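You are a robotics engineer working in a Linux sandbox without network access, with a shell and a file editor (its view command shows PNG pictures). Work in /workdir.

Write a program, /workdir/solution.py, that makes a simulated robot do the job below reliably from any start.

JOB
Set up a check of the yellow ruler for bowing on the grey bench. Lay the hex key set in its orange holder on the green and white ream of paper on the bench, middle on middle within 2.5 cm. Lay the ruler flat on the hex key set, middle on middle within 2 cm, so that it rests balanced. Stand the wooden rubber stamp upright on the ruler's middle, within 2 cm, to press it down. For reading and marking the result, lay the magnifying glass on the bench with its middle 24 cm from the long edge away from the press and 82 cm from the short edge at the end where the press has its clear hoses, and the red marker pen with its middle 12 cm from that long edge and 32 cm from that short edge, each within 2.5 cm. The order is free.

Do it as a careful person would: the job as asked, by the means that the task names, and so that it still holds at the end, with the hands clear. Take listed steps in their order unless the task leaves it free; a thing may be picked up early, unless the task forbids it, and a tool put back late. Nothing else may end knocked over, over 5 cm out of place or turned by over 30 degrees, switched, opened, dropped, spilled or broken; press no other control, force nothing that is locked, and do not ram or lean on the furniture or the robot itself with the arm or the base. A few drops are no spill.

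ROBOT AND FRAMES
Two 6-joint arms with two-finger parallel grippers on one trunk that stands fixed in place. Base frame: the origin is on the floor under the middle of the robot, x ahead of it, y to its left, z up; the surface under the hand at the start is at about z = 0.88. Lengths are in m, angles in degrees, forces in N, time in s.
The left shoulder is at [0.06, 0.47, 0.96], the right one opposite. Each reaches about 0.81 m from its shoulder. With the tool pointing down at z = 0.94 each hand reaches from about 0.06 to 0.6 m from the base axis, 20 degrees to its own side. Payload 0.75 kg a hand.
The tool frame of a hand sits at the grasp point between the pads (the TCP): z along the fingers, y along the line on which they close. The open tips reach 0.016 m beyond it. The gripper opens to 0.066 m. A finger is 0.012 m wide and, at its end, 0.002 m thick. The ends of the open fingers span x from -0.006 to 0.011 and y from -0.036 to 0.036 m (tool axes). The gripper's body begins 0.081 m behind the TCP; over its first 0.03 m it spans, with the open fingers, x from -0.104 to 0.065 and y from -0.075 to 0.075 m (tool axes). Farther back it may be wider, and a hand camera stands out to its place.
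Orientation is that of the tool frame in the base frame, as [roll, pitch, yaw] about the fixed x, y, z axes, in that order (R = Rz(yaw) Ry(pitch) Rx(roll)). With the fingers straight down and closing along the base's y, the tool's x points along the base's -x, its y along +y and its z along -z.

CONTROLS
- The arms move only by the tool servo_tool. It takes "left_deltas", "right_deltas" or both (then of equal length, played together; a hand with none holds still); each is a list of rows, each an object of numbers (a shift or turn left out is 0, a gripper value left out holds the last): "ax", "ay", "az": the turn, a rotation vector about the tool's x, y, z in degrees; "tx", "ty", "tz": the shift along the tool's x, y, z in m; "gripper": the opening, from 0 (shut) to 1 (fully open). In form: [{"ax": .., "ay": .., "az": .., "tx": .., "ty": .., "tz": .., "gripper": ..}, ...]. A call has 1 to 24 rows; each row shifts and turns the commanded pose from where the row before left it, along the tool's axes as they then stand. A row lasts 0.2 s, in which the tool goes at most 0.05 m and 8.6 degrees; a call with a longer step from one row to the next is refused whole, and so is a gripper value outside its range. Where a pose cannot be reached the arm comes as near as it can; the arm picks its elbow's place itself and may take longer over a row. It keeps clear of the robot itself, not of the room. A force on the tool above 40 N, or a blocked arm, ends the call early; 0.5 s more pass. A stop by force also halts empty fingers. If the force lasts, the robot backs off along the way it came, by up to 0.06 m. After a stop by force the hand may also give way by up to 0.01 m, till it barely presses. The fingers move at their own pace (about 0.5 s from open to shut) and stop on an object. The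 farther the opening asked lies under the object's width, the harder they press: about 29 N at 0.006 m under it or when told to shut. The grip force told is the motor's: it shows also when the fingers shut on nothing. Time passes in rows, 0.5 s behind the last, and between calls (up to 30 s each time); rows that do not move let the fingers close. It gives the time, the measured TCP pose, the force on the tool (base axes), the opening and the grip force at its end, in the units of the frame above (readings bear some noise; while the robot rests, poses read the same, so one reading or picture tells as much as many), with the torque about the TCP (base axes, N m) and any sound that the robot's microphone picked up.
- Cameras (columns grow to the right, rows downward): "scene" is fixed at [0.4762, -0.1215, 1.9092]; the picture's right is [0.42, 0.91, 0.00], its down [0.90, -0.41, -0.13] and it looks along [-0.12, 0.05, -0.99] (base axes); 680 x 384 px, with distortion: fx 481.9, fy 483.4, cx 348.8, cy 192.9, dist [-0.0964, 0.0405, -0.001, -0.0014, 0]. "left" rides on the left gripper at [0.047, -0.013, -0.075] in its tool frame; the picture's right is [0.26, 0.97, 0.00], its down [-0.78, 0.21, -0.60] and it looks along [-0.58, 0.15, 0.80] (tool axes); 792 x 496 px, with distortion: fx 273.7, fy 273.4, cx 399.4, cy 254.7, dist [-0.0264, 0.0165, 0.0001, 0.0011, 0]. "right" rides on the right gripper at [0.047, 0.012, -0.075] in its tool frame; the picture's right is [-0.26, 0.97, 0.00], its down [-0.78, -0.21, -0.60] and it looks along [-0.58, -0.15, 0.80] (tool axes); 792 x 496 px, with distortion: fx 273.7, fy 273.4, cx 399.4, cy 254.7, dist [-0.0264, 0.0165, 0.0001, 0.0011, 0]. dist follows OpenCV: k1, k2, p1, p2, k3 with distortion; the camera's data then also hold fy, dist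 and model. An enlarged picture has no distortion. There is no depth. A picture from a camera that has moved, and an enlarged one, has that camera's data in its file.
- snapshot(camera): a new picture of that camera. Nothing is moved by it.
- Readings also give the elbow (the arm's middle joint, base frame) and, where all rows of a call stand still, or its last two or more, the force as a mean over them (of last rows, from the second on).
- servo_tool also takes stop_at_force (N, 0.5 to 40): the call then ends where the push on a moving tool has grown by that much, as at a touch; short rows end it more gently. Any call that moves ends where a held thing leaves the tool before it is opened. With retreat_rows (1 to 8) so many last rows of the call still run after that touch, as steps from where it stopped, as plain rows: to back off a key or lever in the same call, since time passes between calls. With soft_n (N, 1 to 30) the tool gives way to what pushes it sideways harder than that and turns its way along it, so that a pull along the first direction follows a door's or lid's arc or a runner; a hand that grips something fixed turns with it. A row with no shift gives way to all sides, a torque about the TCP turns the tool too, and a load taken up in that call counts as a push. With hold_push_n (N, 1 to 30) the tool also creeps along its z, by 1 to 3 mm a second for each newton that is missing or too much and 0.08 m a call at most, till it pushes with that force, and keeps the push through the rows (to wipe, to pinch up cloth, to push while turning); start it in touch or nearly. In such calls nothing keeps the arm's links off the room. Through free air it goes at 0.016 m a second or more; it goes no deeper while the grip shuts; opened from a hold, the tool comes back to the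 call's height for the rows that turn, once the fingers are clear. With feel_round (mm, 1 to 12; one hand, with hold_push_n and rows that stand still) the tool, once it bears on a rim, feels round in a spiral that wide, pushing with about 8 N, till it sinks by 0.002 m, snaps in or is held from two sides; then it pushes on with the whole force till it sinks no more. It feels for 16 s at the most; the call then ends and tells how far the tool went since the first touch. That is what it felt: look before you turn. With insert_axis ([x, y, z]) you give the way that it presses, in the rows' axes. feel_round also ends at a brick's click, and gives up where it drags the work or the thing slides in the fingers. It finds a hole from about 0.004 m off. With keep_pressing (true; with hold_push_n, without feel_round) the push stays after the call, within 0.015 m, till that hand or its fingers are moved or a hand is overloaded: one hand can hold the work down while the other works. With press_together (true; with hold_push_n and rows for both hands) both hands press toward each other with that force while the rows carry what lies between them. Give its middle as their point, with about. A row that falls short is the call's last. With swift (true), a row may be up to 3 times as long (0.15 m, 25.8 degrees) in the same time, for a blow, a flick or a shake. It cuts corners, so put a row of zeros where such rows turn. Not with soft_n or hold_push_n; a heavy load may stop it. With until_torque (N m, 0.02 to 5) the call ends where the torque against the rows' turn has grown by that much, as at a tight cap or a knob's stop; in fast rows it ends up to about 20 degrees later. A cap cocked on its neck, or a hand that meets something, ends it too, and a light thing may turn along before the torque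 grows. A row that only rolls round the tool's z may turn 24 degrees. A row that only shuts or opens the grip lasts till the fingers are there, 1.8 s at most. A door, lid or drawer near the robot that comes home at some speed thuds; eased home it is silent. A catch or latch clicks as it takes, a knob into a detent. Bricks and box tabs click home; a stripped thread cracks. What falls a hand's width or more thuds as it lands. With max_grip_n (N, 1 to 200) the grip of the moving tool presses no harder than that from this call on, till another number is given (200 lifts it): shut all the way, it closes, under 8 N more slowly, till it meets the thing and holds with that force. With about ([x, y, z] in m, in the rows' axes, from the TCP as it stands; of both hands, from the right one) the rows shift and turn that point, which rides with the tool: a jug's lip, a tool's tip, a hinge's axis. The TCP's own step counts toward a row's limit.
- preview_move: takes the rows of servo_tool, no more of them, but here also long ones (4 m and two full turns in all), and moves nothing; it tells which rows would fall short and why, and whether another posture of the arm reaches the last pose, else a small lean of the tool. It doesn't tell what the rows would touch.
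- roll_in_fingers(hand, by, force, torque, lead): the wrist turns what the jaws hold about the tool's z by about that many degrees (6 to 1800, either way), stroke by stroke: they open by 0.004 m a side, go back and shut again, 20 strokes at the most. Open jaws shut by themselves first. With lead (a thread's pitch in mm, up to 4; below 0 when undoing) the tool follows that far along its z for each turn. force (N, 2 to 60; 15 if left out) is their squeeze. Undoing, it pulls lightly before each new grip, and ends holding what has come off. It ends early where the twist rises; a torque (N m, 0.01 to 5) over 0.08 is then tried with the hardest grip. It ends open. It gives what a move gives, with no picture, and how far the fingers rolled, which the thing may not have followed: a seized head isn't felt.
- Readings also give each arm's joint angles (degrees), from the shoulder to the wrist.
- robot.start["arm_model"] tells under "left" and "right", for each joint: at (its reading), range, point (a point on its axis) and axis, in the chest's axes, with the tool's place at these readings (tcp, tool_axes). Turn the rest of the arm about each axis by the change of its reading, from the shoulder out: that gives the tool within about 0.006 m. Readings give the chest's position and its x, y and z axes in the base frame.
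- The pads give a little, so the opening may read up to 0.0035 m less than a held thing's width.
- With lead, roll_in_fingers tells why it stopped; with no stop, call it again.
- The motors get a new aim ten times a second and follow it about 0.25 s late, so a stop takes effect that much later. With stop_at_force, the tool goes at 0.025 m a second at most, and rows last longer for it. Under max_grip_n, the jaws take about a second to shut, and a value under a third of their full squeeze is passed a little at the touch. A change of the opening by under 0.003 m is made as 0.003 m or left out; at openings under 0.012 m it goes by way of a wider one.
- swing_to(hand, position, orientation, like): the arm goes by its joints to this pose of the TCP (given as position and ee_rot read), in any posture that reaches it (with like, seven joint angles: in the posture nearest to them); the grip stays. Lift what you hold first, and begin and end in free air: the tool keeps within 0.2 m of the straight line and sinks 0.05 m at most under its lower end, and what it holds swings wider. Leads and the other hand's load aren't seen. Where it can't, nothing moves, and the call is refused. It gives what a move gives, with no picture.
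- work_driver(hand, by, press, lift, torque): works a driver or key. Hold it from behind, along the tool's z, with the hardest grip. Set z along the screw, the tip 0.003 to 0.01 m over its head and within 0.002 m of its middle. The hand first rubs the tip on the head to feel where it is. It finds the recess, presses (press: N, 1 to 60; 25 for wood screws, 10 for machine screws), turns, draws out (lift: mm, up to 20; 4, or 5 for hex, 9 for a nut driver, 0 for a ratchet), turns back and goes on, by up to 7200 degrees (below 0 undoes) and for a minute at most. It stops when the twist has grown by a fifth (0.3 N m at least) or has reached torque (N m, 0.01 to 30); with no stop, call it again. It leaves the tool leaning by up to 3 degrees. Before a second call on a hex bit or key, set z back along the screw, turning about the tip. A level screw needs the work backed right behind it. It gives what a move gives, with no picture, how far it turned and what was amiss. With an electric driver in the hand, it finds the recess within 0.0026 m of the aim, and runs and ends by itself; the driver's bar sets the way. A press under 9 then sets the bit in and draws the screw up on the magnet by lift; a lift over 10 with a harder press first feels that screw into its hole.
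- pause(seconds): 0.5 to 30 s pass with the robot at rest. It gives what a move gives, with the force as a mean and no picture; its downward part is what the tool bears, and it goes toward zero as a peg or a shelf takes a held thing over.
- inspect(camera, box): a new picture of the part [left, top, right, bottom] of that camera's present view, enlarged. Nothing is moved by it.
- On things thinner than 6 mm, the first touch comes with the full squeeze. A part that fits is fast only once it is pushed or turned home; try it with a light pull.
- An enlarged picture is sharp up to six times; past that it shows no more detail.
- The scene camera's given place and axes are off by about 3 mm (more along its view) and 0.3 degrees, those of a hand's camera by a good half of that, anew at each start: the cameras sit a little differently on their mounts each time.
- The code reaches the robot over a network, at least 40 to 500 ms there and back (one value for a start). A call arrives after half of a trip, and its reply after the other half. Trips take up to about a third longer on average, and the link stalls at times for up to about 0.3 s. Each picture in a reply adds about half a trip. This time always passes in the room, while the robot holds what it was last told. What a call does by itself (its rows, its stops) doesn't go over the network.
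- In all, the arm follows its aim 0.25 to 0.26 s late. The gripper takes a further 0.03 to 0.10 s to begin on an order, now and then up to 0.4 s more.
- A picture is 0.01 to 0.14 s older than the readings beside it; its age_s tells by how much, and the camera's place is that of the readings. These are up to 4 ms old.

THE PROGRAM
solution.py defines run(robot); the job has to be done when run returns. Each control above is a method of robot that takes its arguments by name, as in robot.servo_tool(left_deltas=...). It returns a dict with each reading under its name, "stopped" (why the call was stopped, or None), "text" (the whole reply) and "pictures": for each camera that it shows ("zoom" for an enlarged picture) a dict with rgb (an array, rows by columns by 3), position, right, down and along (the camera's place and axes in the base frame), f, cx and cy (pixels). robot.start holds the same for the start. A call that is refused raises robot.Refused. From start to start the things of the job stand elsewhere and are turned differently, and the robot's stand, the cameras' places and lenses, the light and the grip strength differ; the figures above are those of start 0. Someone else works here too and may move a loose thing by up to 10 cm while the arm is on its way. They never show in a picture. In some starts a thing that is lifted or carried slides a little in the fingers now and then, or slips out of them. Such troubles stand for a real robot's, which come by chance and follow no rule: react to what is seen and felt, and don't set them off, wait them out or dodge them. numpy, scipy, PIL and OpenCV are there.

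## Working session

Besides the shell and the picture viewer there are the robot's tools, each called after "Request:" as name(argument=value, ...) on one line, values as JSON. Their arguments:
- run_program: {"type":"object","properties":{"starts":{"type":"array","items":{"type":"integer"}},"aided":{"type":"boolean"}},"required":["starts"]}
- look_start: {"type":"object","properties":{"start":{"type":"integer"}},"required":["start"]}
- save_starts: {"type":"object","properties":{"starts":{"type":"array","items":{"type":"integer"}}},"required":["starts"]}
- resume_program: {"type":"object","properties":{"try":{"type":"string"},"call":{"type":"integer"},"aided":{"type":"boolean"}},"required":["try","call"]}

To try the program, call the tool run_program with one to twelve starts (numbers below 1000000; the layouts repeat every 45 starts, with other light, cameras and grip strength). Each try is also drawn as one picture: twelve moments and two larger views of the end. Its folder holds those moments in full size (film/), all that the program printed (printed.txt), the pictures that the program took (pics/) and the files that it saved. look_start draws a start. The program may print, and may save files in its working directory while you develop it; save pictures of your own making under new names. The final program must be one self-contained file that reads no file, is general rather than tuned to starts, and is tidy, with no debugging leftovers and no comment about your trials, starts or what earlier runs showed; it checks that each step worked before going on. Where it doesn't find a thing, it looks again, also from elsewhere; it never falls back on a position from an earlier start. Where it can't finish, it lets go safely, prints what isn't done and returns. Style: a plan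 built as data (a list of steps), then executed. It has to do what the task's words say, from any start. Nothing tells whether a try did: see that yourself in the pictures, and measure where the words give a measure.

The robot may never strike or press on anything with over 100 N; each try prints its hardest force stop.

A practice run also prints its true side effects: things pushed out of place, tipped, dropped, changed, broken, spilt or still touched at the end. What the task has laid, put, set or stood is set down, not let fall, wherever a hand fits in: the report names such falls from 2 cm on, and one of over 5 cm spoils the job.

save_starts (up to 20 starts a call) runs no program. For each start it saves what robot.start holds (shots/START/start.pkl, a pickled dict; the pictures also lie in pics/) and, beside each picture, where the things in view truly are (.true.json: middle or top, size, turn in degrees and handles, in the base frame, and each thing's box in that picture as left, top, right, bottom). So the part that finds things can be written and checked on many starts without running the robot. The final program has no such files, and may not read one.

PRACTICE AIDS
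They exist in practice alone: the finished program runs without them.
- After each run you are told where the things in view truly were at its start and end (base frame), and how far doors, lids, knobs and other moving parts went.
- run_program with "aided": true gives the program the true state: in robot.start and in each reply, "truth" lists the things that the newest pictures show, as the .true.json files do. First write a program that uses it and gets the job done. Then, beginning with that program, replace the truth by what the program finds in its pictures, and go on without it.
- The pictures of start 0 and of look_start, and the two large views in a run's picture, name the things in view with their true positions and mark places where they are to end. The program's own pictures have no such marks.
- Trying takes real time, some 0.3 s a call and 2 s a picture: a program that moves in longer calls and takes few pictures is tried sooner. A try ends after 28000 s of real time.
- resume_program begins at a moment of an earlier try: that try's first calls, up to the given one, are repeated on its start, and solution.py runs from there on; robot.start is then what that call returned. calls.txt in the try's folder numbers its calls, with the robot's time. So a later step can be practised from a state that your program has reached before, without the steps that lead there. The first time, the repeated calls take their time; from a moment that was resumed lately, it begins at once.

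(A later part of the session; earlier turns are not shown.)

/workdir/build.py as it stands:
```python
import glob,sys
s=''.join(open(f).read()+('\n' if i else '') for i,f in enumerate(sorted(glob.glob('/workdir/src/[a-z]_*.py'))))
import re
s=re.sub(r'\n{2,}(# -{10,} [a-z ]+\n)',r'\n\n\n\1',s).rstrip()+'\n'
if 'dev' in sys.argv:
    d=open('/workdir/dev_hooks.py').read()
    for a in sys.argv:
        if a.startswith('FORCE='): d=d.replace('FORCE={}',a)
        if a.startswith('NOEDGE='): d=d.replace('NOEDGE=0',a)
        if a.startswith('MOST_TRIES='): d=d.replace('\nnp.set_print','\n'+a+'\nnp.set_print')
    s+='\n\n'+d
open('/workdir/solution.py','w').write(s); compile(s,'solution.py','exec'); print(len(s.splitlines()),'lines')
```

```bash
cd /workdir && cp -r src src_v8 && python3 build.py dev && cat dev_hooks.py | head -120 && cat ev.sh
```

```text
1979 lines
# ---- DEV
import pickle,time,traceback
FORCE={}
NOEDGE=0
np.set_printoptions(precision=1,suppress=True,linewidth=170)
LAG=[]; LOG=open('dev.txt','w'); ST=dict(n=0,t=0,truth={},calls=0); U=np.r_[[1e3]*3,[1/DEG]*3]
def log(*a): print(f"[{ST['calls']} t{ST['t']:.0f}]",*a,file=LOG,flush=True)
_print=print
def print(*a,**k):
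    if 'file' not in k: log('>>>',*a)
    if 'file' in k: _print(*a,**k)
    elif not str(a[0]).startswith('The ') and a[0] not in ST.setdefault('said',set()): ST['said'].add(a[0]); _print(a[0][:90])
class Spy:
    def __init__(s,r): s.r=r; s.start=r.start
    def __getattr__(s,n):
        if n=='Refused': return s.r.Refused
        def f(**k):
            o=getattr(s.r,n)(**k); ST['calls']+=1
            if 't' in o: ST['t']=o['t']; ST['last']=o
            if n=='snapshot' and k['camera']=='scene' and ST.get('sum',0) is None: ST['sum']=int(o['pictures']['scene']['rgb'].astype(int).sum())
            for t in o.get('truth') or []: ST['truth'][t['name']]=t
            if o.get('stopped') or 'hear' in o.get('text','') or 'sound' in o.get('text',''): log('STOP/SOUND',n,o.get('stopped'),o['text'][:300].replace('\n',' / '))
            return o
        return f
def draw(view,things):
    im=view.image[:,:,::-1].astype('u1').copy()
    for b in view.blockers:
        for s in b.shape.solids:
            a,e,_=s.outline(apply(inverse(b.pose),view.eye[None])[0])
            for p,q in zip(apply(b.pose,a),apply(b.pose,e)):
                px,ok=view.project(p+np.linspace(0,1,20)[:,None]*(q-p))
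                for u in px[ok]: cv2.circle(im,tuple(u.round().astype(int)),0,(255,255,0),-1)
    for t in things:
        pts,off,_=match_outline(view,t,[o for o in things if o is not t],6)
        for u,o in zip(view.project(pts)[0],off):
            cv2.circle(im,tuple(u.round().astype(int)),1,(0,0,255) if not np.isfinite(o) else (255,0,0) if abs(o)<2.5 else (255,0,255),-1)
    return im
def save(view,things,tag):
    ST['n']+=1
    pickle.dump(dict(png=cv2.imencode('.jpg',view.image.astype('u1'),[1,97])[1],focal=view.focal,centre=view.centre,lens=view.lens,pose=view.pose,grey=view.grey,
        blockers=[([s.corners for s in b.shape.solids],b.pose) for b in view.blockers],things=[(k,t.pose) for t in things for k,sh in SHAPES.items() if sh is t.shape],
        edges=ST['job'].scene.edges),open(f"v{ST['n']:03d}_{tag}.pkl",'wb'))
    cv2.imwrite(f"v{ST['n']:03d}_{tag}.jpg",draw(view,things),[1,80]); return ST['n']
def wrap(cls,name):
    def deco(f):
        old=getattr(cls,name); setattr(cls,name,lambda self,*a,**k:f(old,self,*a,**k))
    return deco
_fc=fit_camera
def fit_camera(view,things,spread,reach):
    p=view.pose; info,share=_fc(view,things,spread,reach); n=save(view,things,'hand')
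    post=np.linalg.inv(np.linalg.inv(spread)+info)
    log(f'  look v{n} reach {reach} share {share:.2f} moved',twist_between(p,view.pose)*U,'sd',np.sqrt(np.diag(post))*U,'grey',view.grey.round()); return info,share
@wrap(Job,'look_at')
def _(old,s,arm,name):
    b=s.scene.things.get(name); v=old(s,arm,name)
    log('    shares',{k[:3]:round(float(a),2) for k,t in s.scene.things.items() if (a:=agreement(v,t,s.scene.others(k))) is not None},'target moved',(twist_between(b.pose,s.scene.things[name].pose)*U)[[0,1,5]] if b else '')
    return v
@wrap(Job,'look_at_load')
def _(old,s,view):
    g=s.load.grasp; old(s,view); t=Thing(SHAPES[s.load.name],s.load.arm.pose@inverse(s.load.grasp))
    n=save(view,[t],'load'); log(f'    load v{n} share',agreement(view,t,[]),'change in tool axes',twist_between(inverse(g),inverse(s.load.grasp))*U,'width %.1f'%(s.load.arm.width*1e3))
@wrap(Job,'survey')
def _(old,s):
    before=dict(things={k:t.pose for k,t in s.scene.things.items()},unsure=set(s.scene.unsure),clutter=[t.shape.corners for t in s.scene.clutter],load=s.load and s.load.name); ST['sum']=None
    try: old(s)
    finally:
        pickle.dump(dict(before,sum=ST['sum']),open(f"b{ST['n']+1:03d}.pkl",'wb'))
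        n=save(s.scene.view,list(s.scene.things.values()),'scene'); o=''
        for k,t in s.scene.things.items():
            o+=f' {k[:3]}:{t.pose[0,3]:.3f},{t.pose[1,3]:.3f},{t.bottom():.3f},{heading(t.pose)/DEG:.0f}'+('' if t.pose[2,2]>.9997 else 'RP'+str(Rotation.from_matrix(t.pose[:3,:3]).as_euler('xyz',degrees=True)[:2].round()))
            if k in ST['truth']: o+=str((t.pose[:3,3]-ST['truth'][k]['centre'])*1e3)
        log(f'survey v{n}',o); log('   miss',{st.name[:3]:round(1e3*float(np.linalg.norm(s.scene.things[st.name].pose[:2,3]-s.goal(st)[0]))) for st in PLAN if st.name in s.scene.things and s.is_ready(st)})
@wrap(Job,'next_move')
def _(old,s):
    m=old(s); z=m.grasp[:3,2]
    log(f"MOVE {m.name} {m.arm.hand} cost {m.cost:.1f} {'SLIDE ' if m.slides else ''}lean {np.arctan2(-m.grasp[2,0],-m.grasp[2,2])/DEG:.0f} up {m.end[2,2]:.0f} roll {np.arcsin(m.grasp[2,1])/DEG:.0f} s {m.grasp[0,3]*1e3:.0f} to",m.end[:3,3]*1e3,f"yaw {heading(m.end)/DEG:.0f}"); return m
@wrap(Arm,'settle_at')
def _(old,s,pose,*a):
    c=ST['calls']; old(s,pose,*a); log('    settled in',ST['calls']-c,twist_between(pose,s.pose)*U,'trim',s.trim/DEG*10)
@wrap(Arm,'line_to')
def _(old,s,pose,*a):
    d=twist_between(s.pose,pose)[:3]*1e3; old(s,pose,*a); log('      line',d,'off',twist_between(pose,s.pose)*U)
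@wrap(Job,'travel')
def _(old,s,arm,goal,*a):
    old(s,arm,goal,*a); log('  travelled',arm.hand,'off',twist_between(goal,arm.pose)*U,'q',(arm.joints/DEG).round())
RNG=np.random.default_rng(); DROPS={}
@wrap(Arm,'follow')
def _(old,s,path,*a):
    ld=ST['job'].load
    if ld and a and a[0]==.02 and len(path)>6 and DROPS.get(ld.name,0)<FORCE.get(ld.name,0):
        DROPS[ld.name]=DROPS.get(ld.name,0)+1; k=int(RNG.integers(3,len(path))); old(s,path[:k],*a)
        log('FORCED DROP',ld.name,k,len(path),(s.pose@inverse(ld.grasp))[:3,3]*1e3); s.grip(s.width+.006); s.grip(0); raise Trouble('dropped on purpose')
    b=s.joints
    try: old(s,path,*a)
    finally: LAG.append(dict(hand=s.hand,before=b,path=np.array(path),after=s.joints,cmd=s.solve(s.command),way=s.way,trim=s.trim,g=s.weight_torques(s.joints),touch='zs' in ST,call=ST['calls'],width=s.width))
    if 'zs' in ST: ST['zs'].append(s.pose[:3,3]*1e3)
@wrap(Arm,'lower_till_touch')
def _(old,s,pose,deep):
    ST['zs']=[s.pose[:3,3]*1e3]
    try: return old(s,pose,deep)
    finally:
        z=np.array(ST.pop('zs'))-pose[:3,3]*1e3; log('    touch z',z[:,2],'xy',z[-1,:2])
@wrap(Arm,'grip')
def _(old,s,o):
    p=s.pose; old(s,o); log(f'    grip {o*1e3:.1f} -> {s.width*1e3:.1f} f',ST['last'][s.hand+'_grasp_force'],'moved',twist_between(p,s.pose)*U)
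@wrap(Job,'check_scene')
def _(old,s,arm):
    try: old(s,arm)
    finally:
        v=s.scene.view; n=save(v,list(s.scene.things.values()),'check')
        log(f'    check v{n}',{k[:3]:round(float(a),2) for k,t in s.scene.things.items() if (a:=agreement(v,t,s.scene.others(k))) is not None})
@wrap(Arm,'measure_mount')
def _(old,s,view):
    m=old(s,view); log('    mount',(m-view.pose)[:3,3]*1e3); return m
_fe=find_edge
def find_edge(view,things,outward,places,span,lighter):
    r=_fe(view,things,outward,places,span,lighter); cam=ST['job'].scene.camera; log('edge',cam,lighter,r and (round(r[0]/DEG,1),round(r[1],4)))
    return None if cam=='scene' and NOEDGE>=2-lighter else r
@wrap(Job,'make_move')
def _(old,s):
#!/bin/bash
# events of a run: ev.sh 014_start45
grep "MOVE\|Trouble\|STOP\|FORCED" runs/$1/dev.txt | sed 's/STOP\/SOUND servo_tool //; s/; the commanded.*//; s/>>> Trouble: the .* arm stopped.*//; s/  */ /g' | awk 'NF>2' | awk '{k=$0; sub(/^\[[^]]*\]/,"",k); if(k!=p) print; p=k}' | cut -c1-130
```

Request:
run_program(starts=[231,232,233,234,235,236,237,238,239,240,241,242])

```text
start 231: the program ran to its end; ended at 371 s after 280 calls; force stops 0; side effects: none; picture: runs/038_start231/film.png
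truly, at the start (base frame, m): hex key set middle [0.455, 0.26, 0.894], turned -180.0 degrees; ream of paper middle [0.47, 0.04, 0.906], turned 180.0 degrees; ruler middle [0.337, -0.15, 0.881], turned -180.0 degrees; rubber stamp middle [0.537, -0.17, 0.919], turned -180.0 degrees; magnifying glass middle [0.388, -0.296, 0.889], turned -180.0 degrees; layout bench top [0.57, -0.28, 0.88], turned -180.0 degrees; marker pen middle [0.338, 0.316, 0.889], turned -180.0 degrees; blank blue card middle [0.62, 0.245, 0.88], its own corners [[0.52, 0.397, 0.88], [0.51, 0.1, 0.88], [0.72, 0.093, 0.88], [0.73, 0.39, 0.88]], 100% lying open; finished work tray middle [0.615, -0.445, 0.895], turned -90.0 degrees; gold flower proof card middle [0.615, -0.445, 0.884], its own corners [[0.51, -0.297, 0.884], [0.51, -0.594, 0.884], [0.72, -0.594, 0.884], [0.72, -0.297, 0.884]], 100% lying open
truly, at the end (base frame, m): hex key set middle [0.471, 0.039, 0.946], turned 130.0 degrees; ream of paper middle [0.47, 0.04, 0.906], turned 180.0 degrees; ruler middle [0.471, 0.04, 0.962], turned -131.0 degrees; rubber stamp middle [0.471, 0.04, 1.002], turned -140.0 degrees; magnifying glass middle [0.456, -0.307, 0.889], turned -110.0 degrees; layout bench top [0.57, -0.28, 0.88], turned -180.0 degrees; marker pen middle [0.341, 0.198, 0.889], turned -180.0 degrees
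truly, parts that move: air blast knob turns from -120 (shut) to 120 (open) degrees: 0 at the start, 0 to 0 on the way, 0 at the end; spray bottle trigger turns from 0 (shut) to 20 (open) degrees: -0 at the start, -0 to -0 on the way, -0 at the end
All is done.

start 232: the program ran to its end; ended at 359 s after 321 calls; force stops 0; side effects: none; picture: runs/038_start232/film.png
truly, at the start (base frame, m): hex key set middle [0.444, 0.134, 0.894], turned 180.0 degrees; ream of paper middle [0.455, -0.03, 0.906], turned 178.0 degrees; ruler middle [0.329, -0.175, 0.881], turned 180.0 degrees; rubber stamp middle [0.468, -0.241, 0.919], turned 180.0 degrees; magnifying glass middle [0.367, -0.484, 0.889], turned 180.0 degrees; layout bench top [0.57, -0.33, 0.88], turned 180.0 degrees; marker pen middle [0.42, 0.29, 0.889], turned 180.0 degrees
truly, at the end (base frame, m): hex key set middle [0.455, -0.03, 0.946], turned 129.0 degrees; ream of paper middle [0.455, -0.03, 0.906], turned 178.0 degrees; ruler middle [0.454, -0.032, 0.962], turned -101.0 degrees; rubber stamp middle [0.453, -0.031, 1.002], turned -133.0 degrees; magnifying glass middle [0.456, -0.349, 0.889], turned -141.0 degrees; layout bench top [0.57, -0.33, 0.88], turned 180.0 degrees; marker pen middle [0.343, 0.149, 0.889], turned 139.0 degrees
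truly, parts that move: air blast knob turns from -120 (shut) to 120 (open) degrees: 0 at the start, 0 to 0 on the way, 0 at the end
All is done.

start 233: the program ran to its end; ended at 385 s after 346 calls; force stops 0; side effects: none; picture: runs/038_start233/film.png
truly, at the start (base frame, m): hex key set middle [0.419, 0.21, 0.894], turned -180.0 degrees; ream of paper middle [0.52, 0.04, 0.906], turned 180.0 degrees; ruler middle [0.387, -0.153, 0.881], turned -180.0 degrees; rubber stamp middle [0.488, -0.241, 0.919], turned -180.0 degrees; magnifying glass middle [0.337, -0.441, 0.889], turned 180.0 degrees; layout bench top [0.62, -0.28, 0.88], turned -180.0 degrees; marker pen middle [0.404, 0.425, 0.889], turned -180.0 degrees
truly, at the end (base frame, m): hex key set middle [0.522, 0.041, 0.946], turned 140.0 degrees; ream of paper middle [0.52, 0.04, 0.906], turned 180.0 degrees; ruler middle [0.52, 0.041, 0.962], turned -129.0 degrees; rubber stamp middle [0.525, 0.041, 1.002], turned -100.0 degrees; magnifying glass middle [0.504, -0.303, 0.889], turned 90.0 degrees; layout bench top [0.62, -0.28, 0.88], turned -180.0 degrees; marker pen middle [0.392, 0.2, 0.889], turned -180.0 degrees
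truly, parts that move: air blast knob turns from -120 (shut) to 120 (open) degrees: 0 at the start, 0 to 0 on the way, 0 at the end
Trouble: the marker pen is not where it was.
Trouble: the ruler is not where it was.
All is done.

start 234: the program ran to its end; ended at 426 s after 347 calls; force stops 0; side effects: none; picture: runs/038_start234/film.png
truly, at the start (base frame, m): hex key set middle [0.48, 0.141, 0.894], turned -180.0 degrees; ream of paper middle [0.52, -0.01, 0.906], turned 180.0 degrees; ruler middle [0.461, -0.218, 0.881], turned -180.0 degrees; rubber stamp middle [0.351, -0.376, 0.919], turned -180.0 degrees; magnifying glass middle [0.427, -0.458, 0.889], turned -180.0 degrees; layout bench top [0.62, -0.33, 0.88], turned -180.0 degrees; marker pen middle [0.442, 0.204, 0.889], turned -180.0 degrees; finished work tray middle [0.665, -0.495, 0.895], turned -90.0 degrees; gold flower proof card middle [0.665, -0.495, 0.884], its own corners [[0.56, -0.347, 0.884], [0.56, -0.644, 0.884], [0.77, -0.644, 0.884], [0.77, -0.347, 0.884]], 100% lying open
truly, at the end (base frame, m): hex key set middle [0.521, -0.013, 0.946], turned 149.0 degrees; ream of paper middle [0.52, -0.01, 0.906], turned 180.0 degrees; ruler middle [0.52, -0.014, 0.962], turned -140.0 degrees; rubber stamp middle [0.521, -0.012, 1.002], turned -140.0 degrees; magnifying glass middle [0.5, -0.356, 0.889], turned -139.0 degrees; layout bench top [0.62, -0.33, 0.88], turned -180.0 degrees; marker pen middle [0.386, 0.153, 0.889], turned -140.0 degrees
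truly, parts that move: air blast knob turns from -120 (shut) to 120 (open) degrees: 0 at the start, 0 to 0 on the way, 0 at the end
Trouble: the magnifying glass is not where it was.
All is done.

start 235: the program ran to its end; ended at 417 s after 362 calls; force stops 0; side effects: none; picture: runs/038_start235/film.png
truly, at the start (base frame, m): hex key set middle [0.398, 0.314, 0.894], turned 180.0 degrees; ream of paper middle [0.422, 0.11, 0.906], turned -176.0 degrees; ruler middle [0.401, -0.05, 0.881], turned 180.0 degrees; rubber stamp middle [0.434, -0.279, 0.919], turned 180.0 degrees; magnifying glass middle [0.423, -0.411, 0.889], turned 180.0 degrees; layout bench top [0.62, -0.18, 0.88], turned 180.0 degrees; marker pen middle [0.379, 0.494, 0.889], turned 180.0 degrees; finished work tray middle [0.665, -0.345, 0.895], turned -90.0 degrees; gold flower proof card middle [0.665, -0.345, 0.884], its own corners [[0.56, -0.197, 0.884], [0.56, -0.494, 0.884], [0.77, -0.494, 0.884], [0.77, -0.197, 0.884]], 100% lying open; blank blue card middle [0.67, 0.345, 0.88], its own corners [[0.57, 0.497, 0.88], [0.56, 0.2, 0.88], [0.77, 0.193, 0.88], [0.78, 0.489, 0.88]], 100% lying open
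truly, at the end (base frame, m): hex key set middle [0.422, 0.11, 0.946], turned 164.0 degrees; ream of paper middle [0.422, 0.11, 0.906], turned -176.0 degrees; ruler middle [0.42, 0.108, 0.962], turned -115.0 degrees; rubber stamp middle [0.421, 0.11, 1.002], turned 84.0 degrees; magnifying glass middle [0.505, -0.198, 0.889], turned 95.0 degrees; layout bench top [0.62, -0.18, 0.88], turned 180.0 degrees; marker pen middle [0.396, 0.301, 0.889], turned 155.0 degrees
All is done.

start 236: the program ran to its end; ended at 2942 s after 2041 calls; force stops 2, the hardest at 40 N; side effects: none; picture: runs/038_start236/film.png
truly, at the start (base frame, m): hex key set middle [0.425, 0.136, 0.894], turned 180.0 degrees; ream of paper middle [0.425, -0.027, 0.906], turned -171.0 degrees; ruler middle [0.351, -0.206, 0.881], turned 180.0 degrees; rubber stamp middle [0.317, -0.259, 0.919], turned 180.0 degrees; magnifying glass middle [0.333, -0.511, 0.889], turned 180.0 degrees; layout bench top [0.57, -0.33, 0.88], turned 180.0 degrees; marker pen middle [0.351, 0.225, 0.889], turned 180.0 degrees; spray bottle trigger middle [0.82, 0.441, 1.105], turned to -0.0 degrees (shut 0.0, open 20.0); blank blue card middle [0.62, 0.195, 0.88], its own corners [[0.52, 0.347, 0.88], [0.51, 0.05, 0.88], [0.72, 0.043, 0.88], [0.73, 0.339, 0.88]], 100% lying open
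truly, at the end (base frame, m): hex key set middle [0.465, 0.028, 0.946], turned 132.0 degrees; ream of paper middle [0.424, -0.026, 0.906], turned -171.0 degrees; ruler middle [0.465, 0.021, 0.962], turned 43.0 degrees; rubber stamp middle [0.317, -0.259, 0.919], turned 180.0 degrees; magnifying glass middle [0.464, -0.347, 0.889], turned -161.0 degrees; layout bench top [0.57, -0.33, 0.88], turned 180.0 degrees; marker pen middle [0.342, 0.15, 0.889], turned 129.0 degrees
truly, parts that move: spray bottle trigger turns from 0 (shut) to 20 (open) degrees: -0 at the start, -0 to -0 on the way, -0 at the end; air blast knob turns from -120 (shut) to 120 (open) degrees: 0 at the start, 0 to 0 on the way, 0 at the end
Trouble: the rubber stamp is not where it was.
Not to be seen: rubber stamp.
Trouble: the hex key set is not where it was.
Not to be seen: hex key set.
Trouble: the ruler is not where it was.
Trouble: no way was found to go on.
Trouble: something is in the left hand's way down.
Trouble: the right arm stopped in row 2 (right hand): the force on the tool passed its lim
Trouble: the right arm stopped in row 3 (right hand): the force on the tool passed its lim
Trouble: the left arm stopped in row 13 (left hand): the held thing left the tool; the com
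Trouble: the ream of paper is not where it was.
Trouble: the ruler is not in the right hand as it should be.
Not done: hex key set, ruler, rubber stamp.

start 237: the program ran to its end; ended at 415 s after 310 calls; force stops 0; side effects: none; picture: runs/038_start237/film.png
truly, at the start (base frame, m): hex key set middle [0.417, 0.187, 0.894], turned 180.0 degrees; ream of paper middle [0.553, -0.032, 0.906], turned 114.0 degrees; ruler middle [0.314, -0.196, 0.881], turned 180.0 degrees; rubber stamp middle [0.437, -0.283, 0.919], turned 180.0 degrees; magnifying glass middle [0.378, -0.395, 0.889], turned 180.0 degrees; layout bench top [0.57, -0.33, 0.88], turned 180.0 degrees; marker pen middle [0.388, 0.229, 0.889], turned 180.0 degrees; finished work tray middle [0.615, -0.495, 0.895], turned -90.0 degrees; gold flower proof card middle [0.615, -0.495, 0.884], its own corners [[0.51, -0.347, 0.884], [0.51, -0.644, 0.884], [0.72, -0.644, 0.884], [0.72, -0.347, 0.884]], 100% lying open; blank blue card middle [0.62, 0.195, 0.88], its own corners [[0.52, 0.347, 0.88], [0.51, 0.05, 0.88], [0.72, 0.043, 0.88], [0.73, 0.339, 0.88]], 100% lying open
truly, at the end (base frame, m): hex key set middle [0.554, -0.031, 0.946], turned 134.0 degrees; ream of paper middle [0.553, -0.032, 0.906], turned 114.0 degrees; ruler middle [0.555, -0.031, 0.962], turned -136.0 degrees; rubber stamp middle [0.554, -0.029, 1.002], turned -116.0 degrees; magnifying glass middle [0.452, -0.349, 0.889], turned 84.0 degrees; layout bench top [0.57, -0.33, 0.88], turned 180.0 degrees; marker pen middle [0.338, 0.15, 0.889], turned 134.0 degrees
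truly, parts that move: air blast knob turns from -120 (shut) to 120 (open) degrees: 0 at the start, 0 to 0 on the way, 0 at the end
Trouble: the hex key set is not where it was.
All is done.

start 238: the program ran to its end; ended at 545 s after 461 calls; force stops 0; side effects: none; picture: runs/038_start238/film.png
truly, at the start (base frame, m): hex key set middle [0.277, 0.213, 0.894], turned 180.0 degrees; ream of paper middle [0.592, 0.097, 0.906], turned -178.0 degrees; ruler middle [0.321, -0.124, 0.881], turned 180.0 degrees; rubber stamp middle [0.364, -0.195, 0.919], turned 180.0 degrees; magnifying glass middle [0.376, -0.388, 0.889], turned 180.0 degrees; layout bench top [0.57, -0.23, 0.88], turned 180.0 degrees; marker pen middle [0.388, 0.388, 0.889], turned 180.0 degrees; blank blue card middle [0.62, 0.295, 0.88], its own corners [[0.52, 0.447, 0.88], [0.51, 0.15, 0.88], [0.72, 0.143, 0.88], [0.73, 0.439, 0.88]], 100% lying open; finished work tray middle [0.615, -0.395, 0.895], turned -90.0 degrees; gold flower proof card middle [0.615, -0.395, 0.884], its own corners [[0.51, -0.247, 0.884], [0.51, -0.544, 0.884], [0.72, -0.544, 0.884], [0.72, -0.247, 0.884]], 100% lying open
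truly, at the end (base frame, m): hex key set middle [0.591, 0.092, 0.946], turned 160.0 degrees; ream of paper middle [0.592, 0.097, 0.906], turned -178.0 degrees; ruler middle [0.588, 0.098, 0.962], turned -69.0 degrees; rubber stamp middle [0.591, 0.099, 1.002], turned -98.0 degrees; magnifying glass middle [0.455, -0.251, 0.889], turned -138.0 degrees; layout bench top [0.57, -0.23, 0.88], turned 180.0 degrees; marker pen middle [0.342, 0.249, 0.889], turned 142.0 degrees
truly, parts that move: air blast knob turns from -120 (shut) to 120 (open) degrees: 0 at the start, 0 to 0 on the way, 0 at the end
Trouble: the right arm stopped in row 17 (right hand): the held thing left the tool; the c
Trouble: the left arm stopped in row 19 (left hand): the held thing left the tool; the com
All is done.

start 239: the program ran to its end; ended at 482 s after 457 calls; force stops 0; side effects: none; picture: runs/038_start239/film.png
truly, at the start (base frame, m): hex key set middle [0.448, 0.179, 0.894], turned 180.0 degrees; ream of paper middle [0.537, -0.03, 0.906], turned -91.0 degrees; ruler middle [0.366, -0.204, 0.881], turned 180.0 degrees; rubber stamp middle [0.622, -0.28, 0.919], turned 180.0 degrees; magnifying glass middle [0.373, -0.454, 0.889], turned 180.0 degrees; layout bench top [0.62, -0.33, 0.88], turned 180.0 degrees; marker pen middle [0.404, 0.29, 0.889], turned 180.0 degrees; finished work tray middle [0.665, -0.495, 0.895], turned -90.0 degrees; gold flower proof card middle [0.665, -0.495, 0.884], its own corners [[0.56, -0.347, 0.884], [0.56, -0.644, 0.884], [0.77, -0.644, 0.884], [0.77, -0.347, 0.884]], 100% lying open
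truly, at the end (base frame, m): hex key set middle [0.539, -0.03, 0.946], turned 129.0 degrees; ream of paper middle [0.537, -0.03, 0.906], turned -91.0 degrees; ruler middle [0.538, -0.029, 0.962], turned -142.0 degrees; rubber stamp middle [0.538, -0.028, 1.002], turned -151.0 degrees; magnifying glass middle [0.506, -0.351, 0.889], turned -131.0 degrees; layout bench top [0.62, -0.33, 0.88], turned 180.0 degrees; marker pen middle [0.391, 0.152, 0.889], turned 179.0 degrees
truly, parts that move: air blast knob turns from -120 (shut) to 120 (open) degrees: 0 at the start, 0 to 0 on the way, 0 at the end; head stop knob turns from 0 (shut) to 270 (open) degrees: 0 at the start, 0 to 0 on the way, 0 at the end; start button slides from 0 (shut) to 4 (open) mm: -0 at the start, -0 to -0 on the way, -0 at the end; main switch turns from 0 (shut) to 90 (open) degrees: 90 at the start, 90 to 90 on the way, 90 at the end; temperature dial turns from -120 (shut) to 120 (open) degrees: 0 at the start, 0 to 0 on the way, 0 at the end
Trouble: the ruler is not where it was.
All is done.

start 240: the program ran to its end; ended at 342 s after 292 calls; force stops 0; side effects: none; picture: runs/038_start240/film.png
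truly, at the start (base frame, m): hex key set middle [0.309, 0.235, 0.894], turned 180.0 degrees; ream of paper middle [0.47, -0.01, 0.906], turned 180.0 degrees; ruler middle [0.41, -0.171, 0.881], turned 180.0 degrees; rubber stamp middle [0.356, -0.278, 0.919], turned 180.0 degrees; magnifying glass middle [0.341, -0.395, 0.889], turned 180.0 degrees; layout bench top [0.57, -0.33, 0.88], turned 180.0 degrees; marker pen middle [0.424, 0.287, 0.889], turned 180.0 degrees; finished work tray middle [0.615, -0.495, 0.895], turned -90.0 degrees; gold flower proof card middle [0.615, -0.495, 0.884], its own corners [[0.51, -0.347, 0.884], [0.51, -0.644, 0.884], [0.72, -0.644, 0.884], [0.72, -0.347, 0.884]], 100% lying open; blank blue card middle [0.62, 0.195, 0.88], its own corners [[0.52, 0.347, 0.88], [0.51, 0.05, 0.88], [0.72, 0.043, 0.88], [0.73, 0.339, 0.88]], 100% lying open; red foil roll middle [0.81, -0.33, 0.942], turned -80.0 degrees
truly, at the end (base frame, m): hex key set middle [0.47, -0.011, 0.946], turned 130.0 degrees; ream of paper middle [0.47, -0.01, 0.906], turned 180.0 degrees; ruler middle [0.47, -0.011, 0.962], turned -131.0 degrees; rubber stamp middle [0.471, -0.01, 1.002], turned -140.0 degrees; magnifying glass middle [0.455, -0.349, 0.889], turned -140.0 degrees; layout bench top [0.57, -0.33, 0.88], turned 180.0 degrees; marker pen middle [0.339, 0.15, 0.889], turned -179.0 degrees
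truly, parts that move: air blast knob turns from -120 (shut) to 120 (open) degrees: 0 at the start, 0 to 0 on the way, 0 at the end
All is done.

start 241: the program ran to its end; ended at 359 s after 314 calls; force stops 0; side effects: none; picture: runs/038_start241/film.png
truly, at the start (base frame, m): hex key set middle [0.387, 0.099, 0.894], turned 180.0 degrees; ream of paper middle [0.397, -0.051, 0.906], turned -177.0 degrees; ruler middle [0.4, -0.241, 0.881], turned 180.0 degrees; rubber stamp middle [0.529, -0.3, 0.919], turned 180.0 degrees; magnifying glass middle [0.331, -0.437, 0.889], turned 180.0 degrees; layout bench top [0.57, -0.38, 0.88], turned 180.0 degrees; marker pen middle [0.427, 0.355, 0.889], turned 180.0 degrees; blank blue card middle [0.62, 0.145, 0.88], its own corners [[0.52, 0.297, 0.88], [0.51, 0.0, 0.88], [0.72, -0.007, 0.88], [0.73, 0.289, 0.88]], 100% lying open
truly, at the end (base frame, m): hex key set middle [0.397, -0.051, 0.946], turned 122.0 degrees; ream of paper middle [0.397, -0.051, 0.906], turned -177.0 degrees; ruler middle [0.397, -0.052, 0.962], turned -128.0 degrees; rubber stamp middle [0.396, -0.052, 1.002], turned -137.0 degrees; magnifying glass middle [0.458, -0.395, 0.889], turned 83.0 degrees; layout bench top [0.57, -0.38, 0.88], turned 180.0 degrees; marker pen middle [0.341, 0.099, 0.889], turned 163.0 degrees
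Trouble: the magnifying glass is not where it was.
All is done.

start 242: the program ran to its end; ended at 523 s after 353 calls; force stops 3, the hardest at 40 N; side effects: none; picture: runs/038_start242/film.png
truly, at the start (base frame, m): hex key set middle [0.311, 0.158, 0.894], turned -180.0 degrees; ream of paper middle [0.592, -0.003, 0.906], turned 73.0 degrees; ruler middle [0.318, -0.288, 0.881], turned -180.0 degrees; rubber stamp middle [0.454, -0.244, 0.919], turned -180.0 degrees; magnifying glass middle [0.354, -0.392, 0.889], turned -180.0 degrees; layout bench top [0.57, -0.33, 0.88], turned -180.0 degrees; marker pen middle [0.362, 0.367, 0.889], turned -180.0 degrees; finished work tray middle [0.615, -0.495, 0.895], turned -90.0 degrees; gold flower proof card middle [0.615, -0.495, 0.884], its own corners [[0.51, -0.347, 0.884], [0.51, -0.644, 0.884], [0.72, -0.644, 0.884], [0.72, -0.347, 0.884]], 100% lying open; blank blue card middle [0.62, 0.195, 0.88], its own corners [[0.52, 0.347, 0.88], [0.51, 0.05, 0.88], [0.72, 0.043, 0.88], [0.73, 0.34, 0.88]], 100% lying open; red foil roll middle [0.81, -0.33, 0.942], turned -80.0 degrees; silver foil roll middle [0.82, -0.42, 0.942], turned -100.0 degrees
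truly, at the end (base frame, m): hex key set middle [0.59, -0.003, 0.946], turned -38.0 degrees; ream of paper middle [0.592, -0.003, 0.906], turned 73.0 degrees; ruler middle [0.591, -0.002, 0.962], turned -137.0 degrees; rubber stamp middle [0.591, -0.003, 1.002], turned -117.0 degrees; magnifying glass middle [0.458, -0.352, 0.889], turned -107.0 degrees; layout bench top [0.57, -0.33, 0.88], turned -180.0 degrees; marker pen middle [0.344, 0.15, 0.889], turned 133.0 degrees
truly, parts that move: air blast knob turns from -120 (shut) to 120 (open) degrees: 0 at the start, 0 to 0 on the way, 0 at the end; spray bottle trigger turns from 0 (shut) to 20 (open) degrees: -0 at the start, -0 to -0 on the way, -0 at the end
Trouble: the left arm stopped in row 10 (left hand): the force on the tool passed its limi
Trouble: the left arm stopped in row 5 (left hand): the force on the tool passed its limit
Trouble: the right arm stopped in row 1 (right hand): the force on the tool passed its lim
All is done.
```

```bash
cd /workdir && ./ev.sh 038_start236; grep "survey v" runs/038_start236/dev.txt | head -12 | cut -c1-260; echo; ./ev.sh 038_start242
```

```text
[38 t57] MOVE hex key set left cost 0.8 lean 30 up 1 roll 0 s -1 to [425.3 -28.9 946.5] yaw -51
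[46 t67] >>> Trouble: the rubber stamp is not where it was.
[98 t146] MOVE hex key set left cost 0.6 lean 30 up 1 roll 0 s -1 to [425.2 -28.9 946.5] yaw -51
[200 t290] MOVE marker pen left cost 0.1 lean 0 up 1 roll 0 s 2 to [341.5 149.2 889.2] yaw -51
[206 t304] >>> Trouble: the hex key set is not where it was.
[247 t366] MOVE marker pen left cost 0.1 lean 0 up 1 roll 0 s 2 to [341.5 149.2 889.2] yaw -51
[253 t380] >>> Trouble: the hex key set is not where it was.
[295 t441] MOVE marker pen left cost 0.1 lean 0 up 1 roll 0 s 2 to [341.5 149.2 889.2] yaw -51
[400 t567] MOVE ruler right cost 1.5 lean 7 up 1 roll 0 s 27 to [425. -28. 962.] yaw -131
[497 t708] MOVE magnifying glass right cost 0.0 lean 0 up 1 roll 0 s 10 to [ 463.6 -350.6 889. ] yaw 19
[504 t717] >>> Trouble: the ruler is not where it was.
[543 t801] MOVE magnifying glass right cost 0.0 lean 0 up 1 roll 0 s 10 to [ 463.6 -350.6 889. ] yaw 19
[638 t934] >>> Trouble: no way was found to go on.
[675 t999] MOVE hex key set left cost 4.3 lean 30 up 1 roll 0 s 1 to [560. 300. 894.] yaw 160
[696 t1024] >>> Trouble: something is in the left hand's way down.
[737 t1096] >>> Trouble: no way was found to go on.
[774 t1158] MOVE hex key set left cost 6.1 lean 23 up 1 roll 0 s 15 to [520. 300. 894.] yaw 160
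[781 t1171] >>> Trouble: the ruler is not where it was.
[822 t1243] MOVE hex key set left cost 6.1 lean 23 up 1 roll 0 s 15 to [520. 300. 894.] yaw 160
[843 t1268] >>> Trouble: something is in the left hand's way down.
[884 t1340] >>> Trouble: no way was found to go on.
[913 t1381] MOVE hex key set left cost 7.1 lean 45 up 1 roll 0 s 3 to [560. 250. 894.] yaw -120
[939 t1407] >>> Trouble: something is in the left hand's way down.
[980 t1481] >>> Trouble: no way was found to go on.
[1009 t1519] MOVE hex key set right cost 7.6 lean 15 up 1 roll -11 s 1 to [ 600. -500. 894.] yaw 20
[1033 t1546] stopped in row 2 (right hand): the force on the tool passed its limit at 40 N (the readings are from after the stop)
[1066 t1593] MOVE hex key set right cost 8.0 lean -15 up 1 roll 11 s -3 to [ 320. -500. 894.] yaw 180
[1087 t1616] stopped in row 3 (right hand): the force on the tool passed its limit at 40 N (the readings are from after the stop)
[1128 t1690] MOVE hex key set left cost 8.3 lean 15 up 1 roll 0 s 41 to [520. 300. 894.] yaw 160
[1156 t1722] stopped in row 13 (left hand): the held thing left the tool
[1195 t1788] MOVE ruler right cost 12.6 lean 45 up 1 roll 0 s -95 to [ 600. -500. 881.5] yaw 60
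[1200 t1798] >>> Trouble: the ream of paper is not where it was.
[1230 t1832] MOVE ruler right cost 12.5 lean 45 up 1 roll 0 s -95 to [ 600. -500. 881.5] yaw 60
[1238 t1841] >>> Trouble: the hex key set is not where it was.
[1274 t1906] MOVE ruler right cost 12.6 lean 45 up 1 roll 0 s -95 to [ 600. -500. 881.5] yaw 60
[1281 t1915] >>> Trouble: the ruler is not where it was.
[1319 t1981] MOVE ruler right cost 10.7 lean 45 up 1 roll 0 s -80 to [ 600. -500. 881.5] yaw 80
[1354 t2013] >>> Trouble: the ruler is not in the right hand as it should be.
[1393 t2081] MOVE ruler right cost 14.7 lean 45 up 1 roll 0 s -95 to [ 600. -500. 881.5] yaw 60
[1429 t2115] >>> Trouble: the ruler is not in the right hand as it should be.
[1467 t2185] MOVE ruler right cost 15.5 lean -38 up 1 roll 0 s -96 to [ 280. -500. 881.5] yaw 100
[1503 t2220] >>> Trouble: the ruler is not in the right hand as it should be.
[1542 t2291] MOVE ruler right cost 16.1 lean 45 up 1 roll 0 s -95 to [ 600. -500. 881.5] yaw 60
[1577 t2324] >>> Trouble: the ruler is not in the right hand as it should be.
[1617 t2395] MOVE ruler right cost 18.2 lean 45 up 1 roll 0 s -95 to [ 600. -500. 881.5] yaw 60
[1652 t2427] >>> Trouble: the ruler is not in the right hand as it should be.
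[1691 t2495] MOVE ruler right cost 17.0 lean -38 up 1 roll 0 s -96 to [ 280. -500. 881.5] yaw 100
[1731 t2533] >>> Trouble: the ruler is not in the right hand as it should be.
[1762 t2573] MOVE ruler right cost 20.1 lean 38 up 1 roll 0 s -123 to [ 600. -500. 881.5] yaw 60
[1796 t2603] >>> Trouble: the ruler is not in the right hand as it should be.
[1827 t2640] MOVE ruler right cost 20.3 lean -38 up 1 roll 0 s -111 to [ 280. -500. 881.5] yaw 100
[1860 t2671] >>> Trouble: the ruler is not in the right hand as it should be.
[1898 t2743] MOVE ruler right cost 21.0 lean 45 up 1 roll 0 s -95 to [ 600. -500. 881.5] yaw 60
[1929 t2771] >>> Trouble: the ruler is not in the right hand as it should be.
[1967 t2840] MOVE ruler right cost 22.7 lean -38 up 1 roll 0 s -126 to [ 280. -500. 881.5] yaw 100
[2003 t2874] >>> Trouble: the ruler is not in the right hand as it should be.
[38 t57] survey v4  rea:0.425,-0.029,0.880,9 hex:0.426,0.134,0.880,0 mar:0.351,0.222,0.880,0 rul:0.351,-0.207,0.880,0 rub:0.318,-0.257,0.880,9 mag:0.505,-0.420,0.880,-111
[98 t146] survey v11  rea:0.425,-0.029,0.880,9 hex:0.426,0.136,0.880,0 mar:0.351,0.224,0.880,0 rul:0.351,-0.209,0.880,0 rub:0.317,-0.257,0.883,173 mag:0.334,-0.517,0.880,-0
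[200 t290] survey v28  rea:0.425,-0.029,0.880,9 mar:0.351,0.224,0.880,0 rul:0.351,-0.209,0.880,0 mag:0.334,-0.515,0.880,-0 hex:0.329,-0.272,0.880,95RP[90.  0.]
[247 t366] survey v34  rea:0.425,-0.029,0.880,9 mar:0.351,0.224,0.880,0 rul:0.351,-0.209,0.880,0 mag:0.334,-0.515,0.880,-0 hex:0.426,-0.029,0.932,129 rub:0.317,-0.261,0.883,0
[295 t441] survey v40  rea:0.425,-0.029,0.880,9 mar:0.351,0.224,0.880,0 rul:0.351,-0.209,0.880,0 mag:0.334,-0.515,0.880,-0 hex:0.426,-0.029,0.932,128 rub:0.318,-0.261,0.883,0
[400 t567] survey v55  rea:0.425,-0.029,0.880,9 rul:0.351,-0.209,0.880,0 mag:0.334,-0.515,0.880,-0 mar:0.342,0.148,0.880,-51 hex:0.425,-0.028,0.932,129 rub:0.317,-0.261,0.883,1
[497 t708] survey v72  rea:0.426,-0.029,0.880,9 mag:0.334,-0.515,0.880,-0 mar:0.342,0.148,0.880,-51 rul:0.377,-0.134,0.932,49 rub:0.318,-0.260,0.880,0
[543 t801] survey v80  rea:0.425,-0.029,0.880,9 mag:0.334,-0.515,0.880,-0 mar:0.342,0.148,0.880,-51 rul:0.375,-0.134,0.932,49 rub:0.318,-0.261,0.880,0
[638 t934] survey v97  rea:0.425,-0.029,0.880,9 mar:0.342,0.148,0.880,-51 mag:0.466,-0.350,0.880,19 rul:0.377,-0.134,0.932,49 rub:0.318,-0.261,0.880,0
[675 t999] survey v104  rea:0.426,-0.029,0.880,9 mar:0.342,0.148,0.880,-51 mag:0.466,-0.350,0.880,19 rub:0.317,-0.262,0.880,0 rul:0.377,-0.134,0.932,49 hex:0.427,-0.030,0.932,129
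[737 t1096] survey v116  rea:0.425,-0.029,0.880,9 mar:0.342,0.148,0.880,-51 mag:0.466,-0.350,0.880,19 rub:0.317,-0.262,0.880,0 rul:0.456,-0.041,0.932,48
[774 t1158] survey v123  rea:0.425,-0.029,0.880,9 mar:0.342,0.148,0.880,-51 mag:0.466,-0.350,0.880,19 rub:0.317,-0.262,0.880,0 rul:0.457,-0.041,0.932,48 hex:0.426,-0.030,0.932,129

[11 t4] MOVE hex key set left cost 2.7 lean 45 up 1 roll 0 s 18 to [593.5 -3.7 946.5] yaw 143
[33 t60] stopped in row 10 (left hand): the force on the tool passed its limit at 40 N (the readings are from after the stop)
[34 t62] stopped in row 5 (left hand): the force on the tool passed its limit at 40 N (the readings are from after the stop)
[40 t67] MOVE hex key set left cost 1.0 lean 45 up 1 roll 0 s 18 to [593.5 -3.9 946.5] yaw 143
[72 t113] MOVE marker pen left cost 0.0 lean 0 up 1 roll 0 s 2 to [345.3 147.9 889.2] yaw -47
[128 t198] MOVE ruler right cost 2.8 lean 45 up 1 roll 0 s -20 to [592.3 -4. 962. ] yaw 43
[155 t243] stopped in row 1 (right hand): the force on the tool passed its limit at 40 N (the readings are from after the stop)
[165 t254] MOVE ruler right cost 4.4 lean 38 up 1 roll 0 s -33 to [592.4 -4. 962. ] yaw 43
[232 t341] MOVE rubber stamp right cost 2.6 lean 60 up 1 roll 0 s -3 to [ 593.2 -3.1 1002.5] yaw 63
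[292 t435] MOVE magnifying glass right cost 1.3 lean -15 up 1 roll 0 s 11 to [ 458.2 -350.4 889. ] yaw 73
```

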